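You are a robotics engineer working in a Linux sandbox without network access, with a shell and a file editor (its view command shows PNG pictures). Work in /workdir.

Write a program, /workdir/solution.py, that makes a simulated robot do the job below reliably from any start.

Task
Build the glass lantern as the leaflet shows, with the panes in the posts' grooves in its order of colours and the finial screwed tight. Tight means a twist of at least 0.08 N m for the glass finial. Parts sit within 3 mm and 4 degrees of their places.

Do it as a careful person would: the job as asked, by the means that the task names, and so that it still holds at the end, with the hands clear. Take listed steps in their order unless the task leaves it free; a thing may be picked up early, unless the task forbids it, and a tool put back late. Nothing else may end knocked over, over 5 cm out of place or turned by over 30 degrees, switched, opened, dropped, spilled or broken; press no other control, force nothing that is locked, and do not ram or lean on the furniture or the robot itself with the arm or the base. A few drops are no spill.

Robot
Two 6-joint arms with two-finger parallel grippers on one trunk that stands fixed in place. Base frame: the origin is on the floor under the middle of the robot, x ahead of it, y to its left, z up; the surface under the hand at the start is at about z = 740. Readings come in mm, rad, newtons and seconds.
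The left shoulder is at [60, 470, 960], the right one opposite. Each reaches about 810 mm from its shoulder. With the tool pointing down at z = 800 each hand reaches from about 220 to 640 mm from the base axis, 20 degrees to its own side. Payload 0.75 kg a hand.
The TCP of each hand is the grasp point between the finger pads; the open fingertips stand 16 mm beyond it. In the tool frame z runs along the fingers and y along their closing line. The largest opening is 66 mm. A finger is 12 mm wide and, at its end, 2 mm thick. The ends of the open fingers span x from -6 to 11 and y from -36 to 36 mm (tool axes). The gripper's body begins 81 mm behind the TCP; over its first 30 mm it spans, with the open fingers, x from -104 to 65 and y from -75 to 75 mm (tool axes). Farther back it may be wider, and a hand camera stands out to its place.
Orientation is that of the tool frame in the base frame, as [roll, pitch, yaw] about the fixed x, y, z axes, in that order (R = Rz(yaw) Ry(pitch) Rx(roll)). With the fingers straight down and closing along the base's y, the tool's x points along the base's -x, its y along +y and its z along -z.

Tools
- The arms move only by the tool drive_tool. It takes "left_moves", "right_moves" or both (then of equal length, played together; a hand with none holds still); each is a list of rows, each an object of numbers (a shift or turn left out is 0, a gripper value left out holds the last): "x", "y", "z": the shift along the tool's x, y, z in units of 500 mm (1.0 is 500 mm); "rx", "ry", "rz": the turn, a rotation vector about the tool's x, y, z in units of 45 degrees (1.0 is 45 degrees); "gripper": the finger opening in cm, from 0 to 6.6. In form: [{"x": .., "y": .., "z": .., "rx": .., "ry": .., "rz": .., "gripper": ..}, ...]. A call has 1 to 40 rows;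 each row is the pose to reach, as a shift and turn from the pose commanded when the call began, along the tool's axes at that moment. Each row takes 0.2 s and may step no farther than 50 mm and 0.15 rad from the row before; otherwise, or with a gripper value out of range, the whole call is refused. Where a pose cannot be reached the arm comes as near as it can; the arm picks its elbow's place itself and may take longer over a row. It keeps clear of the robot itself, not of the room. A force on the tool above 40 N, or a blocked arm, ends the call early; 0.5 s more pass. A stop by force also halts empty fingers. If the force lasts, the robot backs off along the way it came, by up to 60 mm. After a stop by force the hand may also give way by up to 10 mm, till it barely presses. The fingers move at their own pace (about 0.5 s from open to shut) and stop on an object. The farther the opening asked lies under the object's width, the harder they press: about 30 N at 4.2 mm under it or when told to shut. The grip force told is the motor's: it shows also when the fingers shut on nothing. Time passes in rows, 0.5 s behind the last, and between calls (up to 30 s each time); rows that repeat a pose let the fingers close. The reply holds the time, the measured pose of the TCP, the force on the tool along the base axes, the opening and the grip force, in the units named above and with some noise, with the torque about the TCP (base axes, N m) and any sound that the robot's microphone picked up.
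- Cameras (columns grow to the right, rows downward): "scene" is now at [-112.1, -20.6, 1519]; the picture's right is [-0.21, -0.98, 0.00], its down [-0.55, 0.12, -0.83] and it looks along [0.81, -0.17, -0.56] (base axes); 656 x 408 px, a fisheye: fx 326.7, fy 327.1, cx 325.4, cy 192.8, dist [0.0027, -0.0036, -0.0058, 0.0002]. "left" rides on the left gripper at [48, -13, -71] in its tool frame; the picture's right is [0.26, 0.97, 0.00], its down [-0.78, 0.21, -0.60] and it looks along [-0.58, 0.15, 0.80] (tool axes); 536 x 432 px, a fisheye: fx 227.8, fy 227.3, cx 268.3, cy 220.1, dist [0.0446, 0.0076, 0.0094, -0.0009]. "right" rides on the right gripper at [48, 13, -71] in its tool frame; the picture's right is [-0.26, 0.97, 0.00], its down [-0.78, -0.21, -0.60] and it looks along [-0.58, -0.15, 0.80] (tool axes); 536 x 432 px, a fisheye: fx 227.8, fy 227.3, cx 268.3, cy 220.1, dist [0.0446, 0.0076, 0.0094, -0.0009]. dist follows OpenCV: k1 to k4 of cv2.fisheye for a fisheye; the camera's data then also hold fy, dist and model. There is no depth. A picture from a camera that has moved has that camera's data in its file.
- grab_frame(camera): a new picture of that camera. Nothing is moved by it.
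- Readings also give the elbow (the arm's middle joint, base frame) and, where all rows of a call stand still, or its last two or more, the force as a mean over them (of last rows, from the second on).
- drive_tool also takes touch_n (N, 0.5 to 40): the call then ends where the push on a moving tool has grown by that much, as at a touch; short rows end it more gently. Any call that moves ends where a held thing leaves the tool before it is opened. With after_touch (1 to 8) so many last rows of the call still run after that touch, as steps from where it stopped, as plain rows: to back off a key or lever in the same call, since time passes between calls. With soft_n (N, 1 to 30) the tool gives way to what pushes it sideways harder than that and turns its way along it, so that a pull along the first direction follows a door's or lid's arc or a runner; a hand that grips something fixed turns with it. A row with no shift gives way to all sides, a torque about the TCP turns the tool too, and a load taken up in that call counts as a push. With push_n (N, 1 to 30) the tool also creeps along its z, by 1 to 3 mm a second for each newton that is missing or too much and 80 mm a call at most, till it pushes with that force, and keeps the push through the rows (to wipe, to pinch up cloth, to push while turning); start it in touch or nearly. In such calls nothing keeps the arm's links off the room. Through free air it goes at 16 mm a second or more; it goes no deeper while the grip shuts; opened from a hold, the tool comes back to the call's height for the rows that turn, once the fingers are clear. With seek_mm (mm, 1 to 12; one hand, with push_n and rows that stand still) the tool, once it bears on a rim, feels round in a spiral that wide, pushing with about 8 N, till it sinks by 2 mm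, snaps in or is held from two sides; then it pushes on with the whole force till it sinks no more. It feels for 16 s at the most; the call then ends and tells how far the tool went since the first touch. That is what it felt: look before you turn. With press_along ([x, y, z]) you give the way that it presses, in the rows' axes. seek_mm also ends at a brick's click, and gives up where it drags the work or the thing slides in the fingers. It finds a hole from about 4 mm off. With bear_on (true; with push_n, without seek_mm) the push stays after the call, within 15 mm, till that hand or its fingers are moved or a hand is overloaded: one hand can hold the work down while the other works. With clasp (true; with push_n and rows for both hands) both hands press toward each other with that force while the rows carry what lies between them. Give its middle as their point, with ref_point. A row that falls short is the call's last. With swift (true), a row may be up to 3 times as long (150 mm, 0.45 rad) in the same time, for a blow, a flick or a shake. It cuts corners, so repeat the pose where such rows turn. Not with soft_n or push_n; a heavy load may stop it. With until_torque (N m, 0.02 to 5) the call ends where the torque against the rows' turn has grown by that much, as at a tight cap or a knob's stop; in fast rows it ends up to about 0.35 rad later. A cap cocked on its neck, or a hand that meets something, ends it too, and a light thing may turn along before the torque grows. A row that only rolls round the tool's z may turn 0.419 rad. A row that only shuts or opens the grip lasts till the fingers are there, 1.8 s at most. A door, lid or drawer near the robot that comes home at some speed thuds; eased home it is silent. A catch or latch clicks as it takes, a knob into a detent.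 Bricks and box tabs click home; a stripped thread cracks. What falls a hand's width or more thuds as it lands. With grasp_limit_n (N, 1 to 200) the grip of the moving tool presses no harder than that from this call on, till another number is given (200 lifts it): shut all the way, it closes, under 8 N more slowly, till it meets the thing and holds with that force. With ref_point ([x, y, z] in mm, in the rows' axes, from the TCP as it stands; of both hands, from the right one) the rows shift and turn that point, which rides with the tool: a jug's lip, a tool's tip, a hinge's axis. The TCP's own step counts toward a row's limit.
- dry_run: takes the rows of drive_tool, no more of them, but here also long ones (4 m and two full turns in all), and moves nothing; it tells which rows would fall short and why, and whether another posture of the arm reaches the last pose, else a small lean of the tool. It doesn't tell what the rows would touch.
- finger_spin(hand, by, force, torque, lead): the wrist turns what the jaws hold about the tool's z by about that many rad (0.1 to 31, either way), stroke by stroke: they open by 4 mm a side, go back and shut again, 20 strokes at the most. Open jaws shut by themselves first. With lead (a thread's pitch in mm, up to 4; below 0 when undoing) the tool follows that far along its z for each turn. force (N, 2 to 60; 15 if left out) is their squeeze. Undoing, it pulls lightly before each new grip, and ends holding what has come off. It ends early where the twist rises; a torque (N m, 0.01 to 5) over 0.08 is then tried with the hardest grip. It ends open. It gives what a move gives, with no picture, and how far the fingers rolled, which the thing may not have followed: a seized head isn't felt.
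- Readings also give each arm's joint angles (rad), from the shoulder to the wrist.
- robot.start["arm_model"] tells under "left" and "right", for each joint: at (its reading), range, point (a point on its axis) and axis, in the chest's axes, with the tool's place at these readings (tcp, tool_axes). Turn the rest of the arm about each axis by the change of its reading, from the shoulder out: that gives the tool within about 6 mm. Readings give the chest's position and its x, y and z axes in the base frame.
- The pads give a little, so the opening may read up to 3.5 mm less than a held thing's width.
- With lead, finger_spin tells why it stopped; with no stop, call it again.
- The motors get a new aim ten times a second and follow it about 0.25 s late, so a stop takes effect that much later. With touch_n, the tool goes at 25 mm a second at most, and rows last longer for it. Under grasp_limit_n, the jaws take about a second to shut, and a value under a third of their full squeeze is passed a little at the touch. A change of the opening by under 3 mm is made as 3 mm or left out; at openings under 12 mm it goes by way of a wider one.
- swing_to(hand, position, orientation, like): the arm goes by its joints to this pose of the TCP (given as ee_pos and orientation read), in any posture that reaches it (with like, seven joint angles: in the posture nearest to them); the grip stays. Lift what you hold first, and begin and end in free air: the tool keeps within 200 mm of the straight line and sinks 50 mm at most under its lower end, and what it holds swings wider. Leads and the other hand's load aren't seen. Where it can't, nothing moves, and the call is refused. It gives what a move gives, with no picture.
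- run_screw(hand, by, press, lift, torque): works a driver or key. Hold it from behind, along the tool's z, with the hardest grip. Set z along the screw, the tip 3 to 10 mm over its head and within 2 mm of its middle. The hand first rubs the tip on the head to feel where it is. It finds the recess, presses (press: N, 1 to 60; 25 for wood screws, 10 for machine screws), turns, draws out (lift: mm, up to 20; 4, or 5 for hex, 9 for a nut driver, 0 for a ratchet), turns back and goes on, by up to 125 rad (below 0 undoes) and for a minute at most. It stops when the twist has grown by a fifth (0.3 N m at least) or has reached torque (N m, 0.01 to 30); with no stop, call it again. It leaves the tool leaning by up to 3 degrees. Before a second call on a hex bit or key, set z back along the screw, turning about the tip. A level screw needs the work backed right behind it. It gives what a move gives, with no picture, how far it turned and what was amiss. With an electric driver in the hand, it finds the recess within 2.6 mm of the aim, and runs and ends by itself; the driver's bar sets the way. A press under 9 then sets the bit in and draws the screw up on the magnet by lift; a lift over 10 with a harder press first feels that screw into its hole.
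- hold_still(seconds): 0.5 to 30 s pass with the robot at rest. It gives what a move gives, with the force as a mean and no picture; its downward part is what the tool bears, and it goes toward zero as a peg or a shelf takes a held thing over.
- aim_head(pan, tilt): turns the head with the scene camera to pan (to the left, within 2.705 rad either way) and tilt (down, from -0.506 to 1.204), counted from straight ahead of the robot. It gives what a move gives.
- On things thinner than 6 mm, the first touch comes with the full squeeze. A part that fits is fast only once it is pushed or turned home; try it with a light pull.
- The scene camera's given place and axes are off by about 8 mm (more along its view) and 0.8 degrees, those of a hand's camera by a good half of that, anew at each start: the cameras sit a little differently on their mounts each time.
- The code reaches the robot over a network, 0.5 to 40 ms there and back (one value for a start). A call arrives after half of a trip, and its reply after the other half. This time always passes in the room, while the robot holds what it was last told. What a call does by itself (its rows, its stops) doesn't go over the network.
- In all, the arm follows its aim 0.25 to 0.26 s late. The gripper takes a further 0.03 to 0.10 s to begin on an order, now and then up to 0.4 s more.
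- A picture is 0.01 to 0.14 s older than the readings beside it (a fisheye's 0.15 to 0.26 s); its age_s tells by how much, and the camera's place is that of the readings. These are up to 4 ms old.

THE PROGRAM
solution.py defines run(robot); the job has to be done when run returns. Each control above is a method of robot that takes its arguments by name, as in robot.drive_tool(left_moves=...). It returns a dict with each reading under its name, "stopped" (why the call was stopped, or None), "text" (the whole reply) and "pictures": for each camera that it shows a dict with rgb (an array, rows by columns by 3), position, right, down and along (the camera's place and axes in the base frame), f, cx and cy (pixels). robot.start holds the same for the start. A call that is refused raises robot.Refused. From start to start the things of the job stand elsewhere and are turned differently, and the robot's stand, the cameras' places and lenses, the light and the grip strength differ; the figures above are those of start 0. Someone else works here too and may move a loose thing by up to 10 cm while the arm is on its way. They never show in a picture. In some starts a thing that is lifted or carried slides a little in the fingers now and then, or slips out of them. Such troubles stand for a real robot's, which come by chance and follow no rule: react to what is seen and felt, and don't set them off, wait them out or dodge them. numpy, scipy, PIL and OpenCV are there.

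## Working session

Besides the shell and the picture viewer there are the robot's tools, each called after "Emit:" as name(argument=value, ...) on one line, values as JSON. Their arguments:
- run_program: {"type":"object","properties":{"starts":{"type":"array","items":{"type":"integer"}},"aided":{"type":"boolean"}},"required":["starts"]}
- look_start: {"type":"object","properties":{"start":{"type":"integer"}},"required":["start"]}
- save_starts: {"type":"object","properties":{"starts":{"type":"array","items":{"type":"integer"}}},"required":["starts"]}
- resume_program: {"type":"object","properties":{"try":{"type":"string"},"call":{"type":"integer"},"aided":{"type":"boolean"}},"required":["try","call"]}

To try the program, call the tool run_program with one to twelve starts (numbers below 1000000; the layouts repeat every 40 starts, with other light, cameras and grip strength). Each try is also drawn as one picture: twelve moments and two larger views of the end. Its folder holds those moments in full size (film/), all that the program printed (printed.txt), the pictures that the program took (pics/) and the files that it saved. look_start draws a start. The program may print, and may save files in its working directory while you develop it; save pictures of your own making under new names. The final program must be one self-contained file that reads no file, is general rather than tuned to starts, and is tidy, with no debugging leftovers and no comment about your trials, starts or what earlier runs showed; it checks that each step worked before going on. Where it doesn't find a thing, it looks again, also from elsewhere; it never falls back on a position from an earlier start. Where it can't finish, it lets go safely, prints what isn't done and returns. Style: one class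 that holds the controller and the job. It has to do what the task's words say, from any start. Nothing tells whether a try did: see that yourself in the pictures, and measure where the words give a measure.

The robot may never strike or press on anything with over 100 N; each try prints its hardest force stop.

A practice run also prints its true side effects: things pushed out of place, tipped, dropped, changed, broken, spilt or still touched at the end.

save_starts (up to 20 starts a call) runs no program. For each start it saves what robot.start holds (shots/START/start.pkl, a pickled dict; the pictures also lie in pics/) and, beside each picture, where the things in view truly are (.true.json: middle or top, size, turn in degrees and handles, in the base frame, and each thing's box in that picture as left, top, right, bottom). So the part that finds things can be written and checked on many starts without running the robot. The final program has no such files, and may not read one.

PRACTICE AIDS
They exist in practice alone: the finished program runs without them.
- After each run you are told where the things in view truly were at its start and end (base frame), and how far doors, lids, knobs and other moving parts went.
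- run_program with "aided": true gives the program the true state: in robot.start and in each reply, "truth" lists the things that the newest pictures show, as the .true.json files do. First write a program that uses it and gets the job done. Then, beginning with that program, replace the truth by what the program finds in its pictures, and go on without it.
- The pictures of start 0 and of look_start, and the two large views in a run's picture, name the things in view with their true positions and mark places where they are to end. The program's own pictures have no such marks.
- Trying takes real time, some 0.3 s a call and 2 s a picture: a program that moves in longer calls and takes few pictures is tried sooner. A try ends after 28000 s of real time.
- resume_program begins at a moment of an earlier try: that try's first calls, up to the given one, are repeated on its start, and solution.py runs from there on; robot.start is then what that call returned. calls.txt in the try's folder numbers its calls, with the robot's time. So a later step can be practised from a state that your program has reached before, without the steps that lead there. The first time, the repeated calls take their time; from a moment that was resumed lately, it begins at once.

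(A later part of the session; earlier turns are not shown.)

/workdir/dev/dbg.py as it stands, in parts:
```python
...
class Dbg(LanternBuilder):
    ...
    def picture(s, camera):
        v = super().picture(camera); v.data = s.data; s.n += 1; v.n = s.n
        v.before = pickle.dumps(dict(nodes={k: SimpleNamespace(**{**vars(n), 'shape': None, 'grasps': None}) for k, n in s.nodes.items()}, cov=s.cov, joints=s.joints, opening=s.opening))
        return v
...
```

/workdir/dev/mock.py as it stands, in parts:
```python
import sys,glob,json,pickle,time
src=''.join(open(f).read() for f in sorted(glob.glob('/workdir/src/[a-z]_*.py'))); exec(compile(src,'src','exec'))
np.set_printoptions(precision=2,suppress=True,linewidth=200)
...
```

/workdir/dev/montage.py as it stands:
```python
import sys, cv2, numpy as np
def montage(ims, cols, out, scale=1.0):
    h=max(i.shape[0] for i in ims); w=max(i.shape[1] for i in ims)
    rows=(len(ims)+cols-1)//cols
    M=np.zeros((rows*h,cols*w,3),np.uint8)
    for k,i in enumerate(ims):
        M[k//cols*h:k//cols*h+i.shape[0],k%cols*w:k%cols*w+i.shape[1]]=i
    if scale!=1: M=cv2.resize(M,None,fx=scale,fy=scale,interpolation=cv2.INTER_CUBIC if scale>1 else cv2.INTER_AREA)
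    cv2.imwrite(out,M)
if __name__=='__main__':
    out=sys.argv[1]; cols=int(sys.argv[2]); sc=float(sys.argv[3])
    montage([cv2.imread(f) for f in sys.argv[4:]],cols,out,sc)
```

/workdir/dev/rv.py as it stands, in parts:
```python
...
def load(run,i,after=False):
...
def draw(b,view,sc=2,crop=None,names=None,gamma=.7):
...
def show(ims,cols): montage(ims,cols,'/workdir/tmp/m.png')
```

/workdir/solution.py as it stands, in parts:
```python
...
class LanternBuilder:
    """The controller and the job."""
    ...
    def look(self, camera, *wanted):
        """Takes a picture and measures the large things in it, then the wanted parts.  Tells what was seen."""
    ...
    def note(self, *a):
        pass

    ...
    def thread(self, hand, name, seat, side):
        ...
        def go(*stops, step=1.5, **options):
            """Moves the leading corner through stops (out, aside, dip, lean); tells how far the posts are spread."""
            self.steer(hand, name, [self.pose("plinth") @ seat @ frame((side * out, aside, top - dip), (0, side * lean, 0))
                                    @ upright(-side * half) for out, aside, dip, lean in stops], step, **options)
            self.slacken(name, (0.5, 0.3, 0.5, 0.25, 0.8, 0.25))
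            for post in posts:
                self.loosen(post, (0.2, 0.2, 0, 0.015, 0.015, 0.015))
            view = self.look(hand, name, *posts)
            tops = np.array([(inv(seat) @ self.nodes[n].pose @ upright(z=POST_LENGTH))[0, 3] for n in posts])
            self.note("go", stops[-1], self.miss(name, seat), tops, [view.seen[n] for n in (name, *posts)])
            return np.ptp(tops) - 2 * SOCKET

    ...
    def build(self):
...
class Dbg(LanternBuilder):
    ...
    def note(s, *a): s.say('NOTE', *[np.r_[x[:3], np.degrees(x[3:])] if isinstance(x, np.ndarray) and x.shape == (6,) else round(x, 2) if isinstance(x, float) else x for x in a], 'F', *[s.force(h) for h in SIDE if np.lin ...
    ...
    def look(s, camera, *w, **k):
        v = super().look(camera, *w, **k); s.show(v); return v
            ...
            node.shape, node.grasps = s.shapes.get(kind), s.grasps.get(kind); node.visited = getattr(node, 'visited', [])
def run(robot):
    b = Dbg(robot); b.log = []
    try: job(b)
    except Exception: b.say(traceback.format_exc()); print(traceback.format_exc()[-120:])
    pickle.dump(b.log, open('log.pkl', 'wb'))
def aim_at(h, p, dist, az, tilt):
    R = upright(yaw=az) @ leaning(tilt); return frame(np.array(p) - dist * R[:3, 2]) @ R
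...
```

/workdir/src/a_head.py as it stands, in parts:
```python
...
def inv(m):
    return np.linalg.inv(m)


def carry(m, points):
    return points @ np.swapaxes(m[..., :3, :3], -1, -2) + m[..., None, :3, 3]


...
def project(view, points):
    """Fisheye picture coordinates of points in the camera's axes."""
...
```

```bash
cd /workdir; cat > dev/final.py <<'EOF'
"""Makes the final solution.py from src, without the hooks."""
import glob, re, sys
text = "".join(open(f).read() for f in sorted(glob.glob("/workdir/src/[a-z]_*.py")))
text = re.sub(r"    def (report\w*|note)\(self, \*a\):\n        pass\n\n?", "", text)
text = re.sub(r"(?m)^ +self\.(report\w*|note)\(.*\)\n", "", text)
text = text.replace("view = self.look(hand, name, *posts)", "self.look(hand, name, *posts)")
text = text.rstrip() + "\n\n\ndef run(robot):\n    LanternBuilder(robot).build()\n"
assert "note(" not in text and "report" not in text
open(sys.argv[1] if len(sys.argv) > 1 else "/workdir/solution.py", "w").write(text)
print(len(text.splitlines()), "lines; longest", max(map(len, text.splitlines())))
EOF
python dev/final.py; python -m pyflakes solution.py 2>&1 | head; cat dev/p3.py; ls dev runs | head -150 | tr '\n' ' '
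```

```text
1685 lines; longest 135
python3.13: No module named pyflakes
from mock import *
import os
NOISE=int(os.environ.get('NOISE',0))
def sim(k):
    b=mock(k); o=f'{k:2d} '; t0=time.time(); rs=np.random.default_rng(k+100*NOISE)
    if NOISE:
        b.front=(b.front[0],b.front[1]+rs.normal()*8)
        for h in SIDE: b.nodes[h+' shoulder'].pose=frame(rs.normal(size=3)*4); b.nodes[h+' arm'].offset=rs.normal(size=6)*(.02,.015,.015,.05,.03,.03)
        if NOISE>10:
            for n in ('plinth',*LOOSE):
                if rs.random()<.4:
                    for _ in range(50):
                        a=rs.random()*6.3; m=upright(*(rs.uniform(40,100)*np.array([np.cos(a),np.sin(a)])))@b.pose(n)
                        if b.gaps(n,m,b.parts([n]))>15 and b.on_table(n,m[None])[0] and m[0,3]<680: b.nodes[n].pose=m; break
    home=b.pose('pane stand')
    for i in range(30):
        p=b.next_plan()
        if p is None: o+='NONE!!'+str({n:b.pose(n)[:2,3].round() for n in LOOSE+('pane stand','post stand')}); break
        f=p.finish.__name__; n=p.name
        tag={'set_down':n[:3]+'>','drag':'DRAG'}.get(f,n[0].upper()+' ' if n in LOOSE else 'p' if n in POSTS else '')
        o+=f'{tag}{p.hand[0]}{tilt(p)*10:.0f}:{p.score*100:.0f}'
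        if f=='drag': o+='(%.0f,%.0f)'%tuple((p.seat-b.pose(n))[:2,3])
        if n=='plinth': o+='(%.0f,%.0f)'%tuple(p.seat[:2,3])
        o+=' '
        if f in('set_down','drag'):
            b.nodes[n].visited.append(p.seat); b.moves[n]+=1; b.nodes[n].pose=p.seat@upright(*rs.normal(size=2)*1.5,0,rs.normal()*.01)
            g=b.gaps(n,b.pose(n),[m for m in b.parts(b.family(n))])
            if g<6: o+=f'GAP{g:.0f}!! '
        else: b.nodes[n].parent,b.nodes[n].pose='plinth',p.seat; b.seated.add(n)
        if n=='finial' and f!='set_down': break
    else: o+='LOOP!!'
    d=np.linalg.norm((b.pose('pane stand')-home)[:2,3])
    return o+(f' home{d:.0f}' if d else '')+('!!' if d>46 else '')+f' n{i+1} {time.time()-t0:.0f}s'
if __name__=='__main__':
    from multiprocessing import Pool
    with Pool(2) as P:
        for o in P.imap(sim,map(int,sys.argv[1:]) if sys.argv[1:] else range(40)): print(o)
dev: a1.py a2.py a3.py a4.py a5.py a6.py a7.py a8.py a9.py b1.py b2.py b3.py b4.py b5.py ba.py base.py dbg.py dk.py e1.py e2.py e3.py ed.py final.py fing.py fronts.json g1.py g2.py g3.py h1.py k1.py lay.py layouts.json lg.sh mk.sh mock.py montage.py o1.py o2.py o3.py o4.py off.py p1.py p2.py p3.py p3s.sh p4.py p5.py p6.py p7.py plot.py q1.py q2.py q3.py q4.py res.sh rv.py s1.py s2.py s3.py sf.py sh.py shm.py st.py t1.py tab.py tr.py v1.py vis.py w1.py x1.py x10.py x11.py x12.py x13.py x14.py x2.py x3.py x4.py x5.py x6.py x7.py x8.py x9.py xc.py z1.py  runs: 003_start3 004_start3 005_start3 005_start43 007_start45 007_start49 007_start56 007_start58 007_start59 007_start60 007_start67 007_start71 007_start77 007_start79 007_start81 007_start82 008_start3 009_start3 009_start49 010_start3 010_start49 011_start3 011_start49 012_start3 012_start49 013_start45 013_start47 013_start67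 013_start70 014_start47 015_start47 015_start87 016_start45 016_start47 016_start53 016_start61 017_start45 017_start53 018_start45 018_start47 018_start53 018_start61 019_start45 019_start53 019_start61 020_start45 021_start53 022_start53 023_start53 024_start53 026_start200 026_start204 026_start209 026_start213 027_start241 027_start242 027_start246 027_start250 027_start256 027_start269 028_start282 028_start289 
```

```bash
cd /workdir/dev; time (PYTHONPATH=. timeout 560 python p3.py 2>&1 | awk '{print substr($0,1,170)}' | grep -c '!!'); cat mock.py | head -40; cat rv.py st.py
```

```text
0
import sys,glob,json,pickle,time
src=''.join(open(f).read() for f in sorted(glob.glob('/workdir/src/[a-z]_*.py'))); exec(compile(src,'src','exec'))
np.set_printoptions(precision=2,suppress=True,linewidth=200)
L=json.load(open('/workdir/dev/layouts.json'))
ST=pickle.load(open('/workdir/shots/0/start.pkl','rb'))
def mock(k):
    b=LanternBuilder(SimpleNamespace(start=ST)); b.enter_parts(); T=[]; b.front=json.load(open('/workdir/dev/fronts.json'))[str(k)]
    for t in L[str(k)]:
        if not any(u['name']==t['name'] and np.linalg.norm(np.subtract(u['centre'],t['centre']))<8 for u in T): T.append(t)
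    P=lambda t: upright(*t['centre'][:2],t['foot_top_z'][0],np.radians(t['yaw'])); f=lambda s:[t for t in T if s in t['name']]
    for n,s in (('plinth','plinth'),('roof','roof'),('tea light','light'),('finial','finial')): b.nodes[n].pose=P(f(s)[0]) if f(s) else upright(620,-100,740)
    ps=sorted(f('corner post'),key=lambda t:t['centre'][1]); c=np.array([t['centre'] for t in ps]); d=c[-1]-c[0]
    b.nodes['post stand'].pose=upright(*c.mean(0)[:2],740,np.arctan2(d[1],d[0]))
    for n,t in zip(POSTS,ps): b.nodes[n].pose=inv(b.pose('post stand'))@P(t)
    ps=f('lantern pane'); b.nodes['pane stand'].pose=upright(*np.mean([t['centre'] for t in ps],0)[:2],740,np.radians(ps[0]['yaw']))
    for n,t in zip(PANES,ps): b.nodes[n].pose=inv(b.pose('pane stand'))@P(t); b.nodes[n].colour=t['name'].split()[0]
    for n in b.nodes.values(): n.found=n.shape is not None
    for n in PLACES: b.nodes[n].found=False
    return b
def tilt(p): return np.arccos(np.clip(-p.grasp[2,2],-1,1))
# reload a recorded look offline
import sys,glob,json,pickle,time
src=''.join(open(f).read() for f in sorted(glob.glob('/workdir/src/[a-z]_*.py'))); exec(compile(src,'src','exec'))
np.set_printoptions(precision=2,suppress=True,linewidth=200)
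ST=pickle.load(open('/workdir/shots/0/start.pkl','rb'))
def deg(d): return np.r_[d[:3],np.degrees(d[3:])]
def load(run,i,after=False):
    d=pickle.load(open(f'/workdir/runs/{run}/v{i:03d}.pkl','rb')); s=pickle.loads(d['before'])
    b=LanternBuilder(SimpleNamespace(start=ST,grab_frame=lambda camera:{'pictures':{camera:d['data']}})); vars(b).update(s)
    for n,node in b.nodes.items():
        kind=n if n in b.shapes else n.split()[0]; node.shape,node.grasps=b.shapes.get(kind),b.grasps.get(kind)
        if after: node.pose=inv(d['poses'][node.parent])@d['poses'][n] if node.parent else d['poses'][n]
    b.log=[]; b.report=lambda v,n,m,ft,seen: b.log.append(f"{n} {len(m.points)} q{ft.quality:.2f} c{ft.colour:.2f} s{ft.surprise:.0f}{'' if seen else ' NO'}")
    b.note=lambda *a: b.log.append(' '.join(str(deg(x).round(1) if np.shape(x)==(6,) else round(x,2) if isinstance(x,float) else x) for x in a))
    b.d=d; return b,d['camera']
def draw(b,view,sc=2,crop=None,names=None,gamma=.7):
    im=cv2.resize((255*(b.d['data']['rgb'][:,:,::-1]/255.)**gamma).astype(np.uint8),None,fx=sc,fy=sc,interpolation=cv2.INTER_CUBIC)
    for n in b.parts() if names is None else names:
        P=b.between(view.camera,n); m=b.marks(view,[n],P)
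        for u in (project(view,carry(P,m.points))+.5)*sc-.5: cv2.circle(im,(int(u[0]*16),int(u[1]*16)),12,(255,0,255),-1,cv2.LINE_AA,4)
    if isinstance(crop,tuple):
        n,z,r=crop; c=project(view,carry(b.between(view.camera,n),np.array([[0,0,z]])))[0]; c=np.clip(c,r,np.array(view.open.shape[::-1])-r).astype(int); crop=[*(c-r),*(c+r)]
    if crop: im=np.ascontiguousarray(im[int(crop[1]*sc):int(crop[3]*sc),int(crop[0]*sc):int(crop[2]*sc)])
    return im
from montage import montage
def show(ims,cols): montage(ims,cols,'/workdir/tmp/m.png')
from mock import *
def state(path):
    b=LanternBuilder(SimpleNamespace(start=ST)); vars(b).update(pickle.load(open('/workdir/runs/'+path,'rb')))
    b.shapes,b.grasps=make_shapes(),make_grasps()
    for n,node in b.nodes.items():
        kind=PLACES.get(n) or (n if n in b.shapes else n.split()[0]); node.shape,node.grasps=b.shapes.get(kind),b.grasps.get(kind); node.visited=getattr(node,'visited',[])
    return b
real	0m0.070s
user	0m0.057s
sys	0m0.012s
```

```bash
cd /workdir/dev; cat p3s.sh; PYTHONPATH=. timeout 560 python p3.py 0 2>&1 | tail -5
```

```text
#!/bin/bash
cd /workdir/dev; python p3.py $@ > ../tmp/p3.txt; grep -E "NONE|:-?[0-9]([ (])|:-|:[12][0-9][ (]" ../tmp/p3.txt | sed -E 's/ [lr][0-9]:[45][0-9]//g'
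                                                                                       ~~~~^^^^^^^^^^^^^^^^^^^^^^^^^^^
  File "src", line 14, in <module>
    for n,t in zip(POSTS,ps): b.nodes[n].pose=inv(b.pose('post stand'))@P(t)
    ^^^^^^
ModuleNotFoundError: No module named 'cv2'
```

```bash
cd /workdir/dev; echo "PP=$PYTHONPATH"; time (timeout 560 python p3.py > ../tmp/p3.txt 2>&1); grep -c '!!' ../tmp/p3.txt; wc -l ../tmp/p3.txt; tail -2 ../tmp/p3.txt
```

```text
0
40 ../tmp/p3.txt
38 pli>l2:55(350,24) T r5:48 pl3:54 pl2:55 pl2:55 pl2:55 r3:54 r8:22 r6:35 r5:44 R l2:55 F l0:41  n12 2s
39 pli>r2:55(362,-48) DRAGr5:55(0,-60) T r2:55 pl6:-25 pl7:39 pl9:8 pl3:54 r3:54 r2:55 r2:55 r6:38 fin>r8:-24 R l5:48 DRAGr5:55(2,59) F r0:49  home1 n15 4s
real	1m45.985s
user	3m17.307s
sys	0m8.449s
```

Emit:
run_program(starts=[362,399])

```text
start 362: the program ran to its end; ended at 790 s after 468 calls; force stops 0; side effects: none; picture: runs/031_start362/film.png
truly, at the start (base frame, mm): lantern plinth middle [377.0, 79.0, 755.0], turned -120.0 degrees; grooved corner post middle [515.0, 437.0, 812.0], turned -83.0 degrees; grooved corner post middle [522.0, 382.0, 812.0], turned -83.0 degrees; grooved corner post middle [529.0, 327.0, 812.0], turned 7.0 degrees; grooved corner post middle [536.0, 273.0, 812.0], turned -173.0 degrees; teal lantern pane middle [639.0, 17.0, 802.0], turned -98.0 degrees; yellow lantern pane middle [560.0, 29.0, 802.0], turned -98.0 degrees; red lantern pane middle [619.0, -93.0, 802.0], turned -98.0 degrees; blue lantern pane middle [543.0, -82.0, 802.0], turned -98.0 degrees; battery tea light middle [346.0, -50.0, 759.0], turned 67.0 degrees; lantern roof middle [402.0, 363.0, 765.0], turned -89.0 degrees; glass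 finial middle [706.0, -188.0, 754.0], turned -139.0 degrees; post stand middle [525.0, 355.0, 751.0], turned -83.0 degrees; pane stand middle [590.0, -32.0, 753.0], turned -98.0 degrees
truly, at the end (base frame, mm): lantern plinth middle [355.0, -41.0, 755.0], turned -90.0 degrees; grooved corner post middle [398.0, 2.0, 814.0], turned 179.0 degrees; grooved corner post middle [312.0, 2.0, 814.0], turned -91.0 degrees; grooved corner post middle [312.0, -84.0, 814.0], turned -1.0 degrees; grooved corner post middle [398.0, -84.0, 814.0], turned 90.0 degrees; teal lantern pane middle [355.0, 2.0, 820.0], turned 180.0 degrees; yellow lantern pane middle [312.0, -41.0, 820.0], turned -90.0 degrees; red lantern pane middle [355.0, -84.0, 820.0], turned 179.0 degrees; lantern roof middle [355.0, -41.0, 896.0], turned -91.0 degrees; glass finial middle [355.0, -41.0, 929.0], turned 75.0 degrees; post stand middle [523.0, 355.0, 751.0], turned -83.0 degrees
The lantern is built.

start 399: the program ran to its end; ended at 820 s after 493 calls; force stops 0; side effects: none; picture: runs/031_start399/film.png
truly, at the start (base frame, mm): lantern plinth middle [376.0, -60.0, 755.0], turned -95.0 degrees; grooved corner post middle [556.0, 195.0, 812.0], turned -68.0 degrees; grooved corner post middle [577.0, 144.0, 812.0], turned -68.0 degrees; grooved corner post middle [598.0, 93.0, 812.0], turned 22.0 degrees; grooved corner post middle [619.0, 42.0, 812.0], turned -158.0 degrees; teal lantern pane middle [582.0, -164.0, 802.0], turned -90.0 degrees; yellow lantern pane middle [502.0, -164.0, 802.0], turned -90.0 degrees; red lantern pane middle [578.0, -276.0, 802.0], turned -90.0 degrees; blue lantern pane middle [502.0, -276.0, 802.0], turned -90.0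 degrees; battery tea light middle [402.0, -190.0, 759.0], turned 64.0 degrees; lantern roof middle [424.0, 236.0, 765.0], turned 13.0 degrees; glass finial middle [671.0, -79.0, 754.0], turned -158.0 degrees; pane stand middle [540.0, -220.0, 753.0], turned -90.0 degrees
truly, at the end (base frame, mm): lantern plinth middle [360.0, -50.0, 755.0], turned -100.0 degrees; grooved corner post middle [326.0, 0.0, 814.0], turned -101.0 degrees; grooved corner post middle [310.0, -85.0, 814.0], turned -11.0 degrees; grooved corner post middle [395.0, -100.0, 814.0], turned 79.0 degrees; grooved corner post middle [410.0, -15.0, 814.0], turned 169.0 degrees; teal lantern pane middle [368.0, -8.0, 820.0], turned 170.0 degrees; yellow lantern pane middle [318.0, -42.0, 820.0], turned -101.0 degrees; red lantern pane middle [352.0, -92.0, 820.0], turned 169.0 degrees; lantern roof middle [361.0, -50.0, 896.0], turned 79.0 degrees; glass finial middle [361.0, -50.0, 929.0], turned 39.0 degrees
Setback: the plinth is not seen where it should be
The lantern is built.
```

```bash
cd /workdir; cp solution.py tmp/final_031.py; grep -h "FELL" runs/030_start*/dbg.txt | cut -c1-210
```

```text
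[66 103s] FELL finial [309.6  24.9 921.8] [([308.0, 135.0, 754.0], 165.0, 180)] views 25
[88 137s] FELL tea light [311.8 -15.5 823.7] [([330.0, -102.0, 759.0], 74.0, 0)] views 35
[110 170s] FELL post 0 [448.9 205.4 940.1] [([414.0, 340.0, 759.0], -127.0, 99)] views 45
[132 200s] FELL pane 1 [ 397.8 -140.2  833. ] [([379.0, -207.0, 742.0], -112.0, 90)] views 55
[154 233s] FELL post 2 [362.7  80.4 941.1] [([431.0, 84.0, 749.0], -1.0, 90)] views 65
[64 104s] FELL finial [457.9 237.  876.8] [([474.0, 338.0, 754.0], 36.0, 0)] views 24
[88 139s] FELL tea light [313.2  41.6 790.5] [([317.0, 95.0, 783.0], -166.0, 0)] views 35
[110 171s] FELL post 0 [554.  353.7 934.9] [([494.0, 436.0, 763.0], -98.0, 103)] views 45
[134 205s] FELL pane 3 [318.3 -15.7 984.8] [([395.0, -79.0, 818.0], -67.0, 24)] views 56
[156 239s] FELL post 2 [536.  276.9 942.9] [([548.0, 287.0, 822.0], -9.0, 24)] views 66
[87 137s] FELL finial [ 395.8 -232.1  894.4] [([371.0, -326.0, 754.0], 65.0, 0)] views 33
[109 170s] FELL tea light [311.  -61.2 790.7] [([334.0, -162.0, 759.0], 123.0, 0)] views 43
[131 203s] FELL post 0 [432.7 121.2 942.9] [([394.0, 182.0, 749.0], -77.0, 90)] views 53
[155 236s] FELL pane 3 [ 429.8 -144.4  964.5] [([395.0, -244.0, 756.0], -94.0, 104)] views 64
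[177 270s] FELL post 2 [352.5 -17.4 820.1] [([396.0, 12.0, 749.0], 85.0, 90)] views 74
[70 109s] FELL finial [ 482.1 -230.7  901.4] [([497.0, -339.0, 754.0], -128.0, 0)] views 26
[94 143s] FELL tea light [288.1   6.6 793. ] [([251.0, -89.0, 759.0], 178.0, 0)] views 37
[116 176s] FELL post 0 [506.6 186.5 935. ] [([493.0, 346.0, 749.0], -172.0, 90)] views 47
[138 207s] FELL pane 3 [360.9 -87.1 957.8] [([443.0, -167.0, 812.0], -65.0, 37)] views 57
[165 245s] FELL post 2 [327.6  60.2 943.5] [([332.0, 95.0, 749.0], 79.0, 90)] views 69
[47 85s] FELL finial [306.4 -28.6 924.2] [([348.0, -121.0, 754.0], 79.0, 0)] views 17
[74 121s] FELL tea light [351.8 -92.3 791.9] [([400.0, -159.0, 759.0], -135.0, 0)] views 29
[98 157s] FELL post 0 [344.1   7.9 892.7] [([346.0, 104.0, 749.0], 85.0, 90)] views 40
[120 189s] FELL pane 3 [ 395.4 -112.8  842.5] [([391.0, -199.0, 742.0], -98.0, 90)] views 50
[142 223s] FELL post 2 [437.4  39.7 816.9] [([460.0, 48.0, 749.0], 129.0, 90)] views 60
[99 170s] FELL tea light [ 315.4 -102.3  850.7] [([315.0, -157.0, 759.0], 21.0, 0)] views 38
[121 204s] FELL post 0 [348.4  36.7 806.2] [([451.0, 123.0, 749.0], 126.0, 90)] views 48
[143 237s] FELL pane 1 [ 390.8 -158.8  936.8] [] views 58
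[167 273s] FELL post 2 [352.9  32.5 912. ] [([419.0, -24.0, 762.0], -80.0, 74)] views 69
[63 100s] FELL post 0 [410.3  61.3 943.6] [([396.0, 104.0, 749.0], -71.0, 90)] views 25
[90 137s] FELL pane 1 [275.7 -36.4 905. ] [([275.0, -161.0, 742.0], -59.0, 90)] views 37
[117 174s] FELL post 2 [406.1  56.9 930.5] [([446.0, 57.0, 754.0], -13.0, 95)] views 49
[47 82s] FELL finial [319.3 -88.3 913.9] [([327.0, -182.0, 753.0], 120.0, 66)] views 17
[74 123s] FELL tea light [315.1 -75.8 803.5] [([351.0, -59.0, 783.0], -154.0, 0)] views 29
[96 158s] FELL post 0 [504.1 151.6 928.5] [] views 39
[118 190s] FELL pane 3 [ 444.8 -208.6  910.7] [] views 49
[145 229s] FELL post 2 [430.   30.3 817. ] [([451.0, 51.0, 749.0], 133.0, 90)] views 61
```

View /workdir/runs/031_start399/film.png

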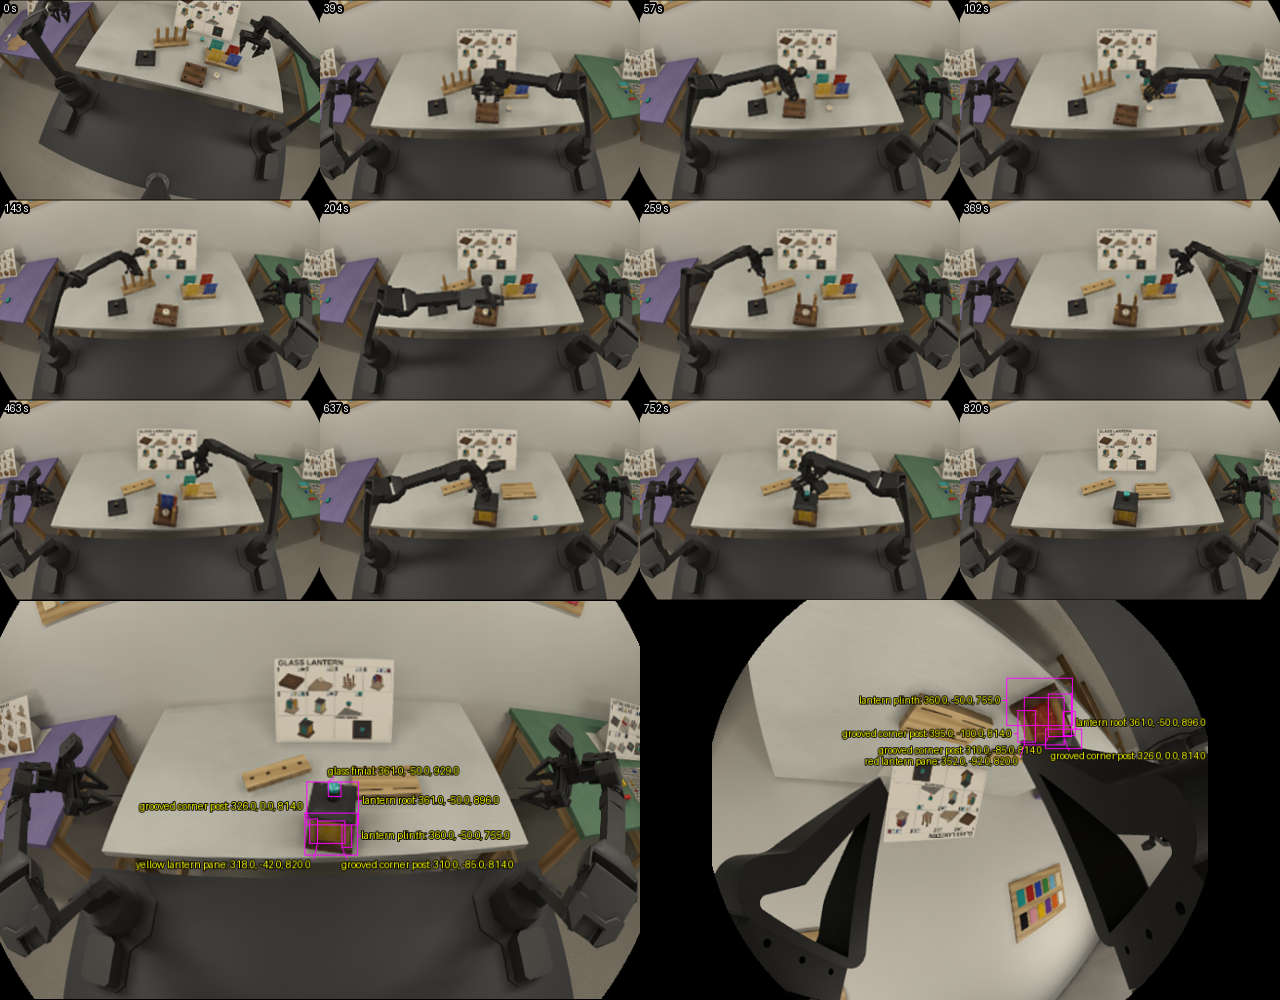

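```bash
cd /workdir/dev; cat x14.py; cat > f1.py <<'EOF'
from rv import *
ims=[]
for run,ids,p in (('030_start0',(25,29,30),(308,135,754)),('030_start13',(17,21,22),(327,-182,753)),('030_start1',(24,28,29),(474,338,754))):
    for i in ids:
        b,c=load(run,i,True); v=b.picture(c)
        u=project(v,carry(inv(v.pose),np.array([p],float)))[0]; r=12 if c=='scene' else 30
        ims.append(draw(b,v,240/(2*r),[int(u[0]-r),int(u[1]-r),int(u[0])+r,int(u[1])+r],names=[]))
show(ims,3)
EOF
ls -d ../runs/030*; python f1.py
```

```text
KEY = {'post': 'corner post', 'pane': 'lantern pane', 'tea': 'tea light', 'finial': 'finial'}
def job(b):
    b.enter_parts(); b.persist(b.unfold); b.persist(b.survey)
    rs = np.random.default_rng(int(abs(b.pose('plinth')[0, 3]) * 1000) % 100000)
    for _ in range(6):
        if not b.plan_lay_out(): break
        b.persist(b.step)
    for name in ('finial', 'tea light', POSTS[0], b.pane('blue'), POSTS[2]):
        try:
            if name in POSTS: p = b.plan(name, (POST_SEATS[:, None] @ QUARTERS).reshape(-1, 4, 4), 35, None, 'plinth'); h = 39
            elif name in PANES: p = b.plan(name, PANE_SEATS, 125, None, 'plinth'); h = 140
            else: p = b.plan(name, SEATS[name], 30, None, 'plinth'); h = 33
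            if p is None: continue
            b.take_hold(p); b.lift(p); b.drop = rs.uniform(0.1, 0.6)
            try: b.bring(p.hand, name, b.pose('plinth') @ p.seat @ upright(z=h))
            except Setback: pass
            at = b.pose(name)[:3, 3].copy(); b.held = None; b.attach(name, None); b.nodes[name].found = False
            b.grip(p.hand, OPEN); b.rise_clear(p.hand); b.park(p.hand)
            n0 = b.n + 1
            for c in ('scene', *SIDE): b.look(c)
            T = [t for t in b.truth if KEY[name.split()[0]] in t['name']]
            b.look('scene'); T = [t for t in b.truth if KEY[name.split()[0]] in t['name']]
            T = sorted([t for t in T if t['centre'][2] < 800 or abs(t['tilt']) > 5], key=lambda t: np.hypot(*(np.array(t['centre'][:2]) - at[:2])))
            b.say('FELL', name, at, [(t['centre'], t['yaw'], t['tilt']) for t in T[:1]], 'views', n0)
            x, y = T[0]['centre'][:2] if T else at[:2]; hand = 'left' if y > 0 else 'right'
            for d in (-0.6, 0.6): b.peer(hand, (x, y), np.arctan2(y - SIDE[hand] * SHOULDER[1], x - SHOULDER[0]) + d)
            b.park(hand)
        except Setback as e:
            b.say('SETBACK', e); b.persist(b.recover)
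../runs/030_start0
../runs/030_start1
../runs/030_start10
../runs/030_start12
../runs/030_start13
../runs/030_start4
../runs/030_start5
../runs/030_start7
```

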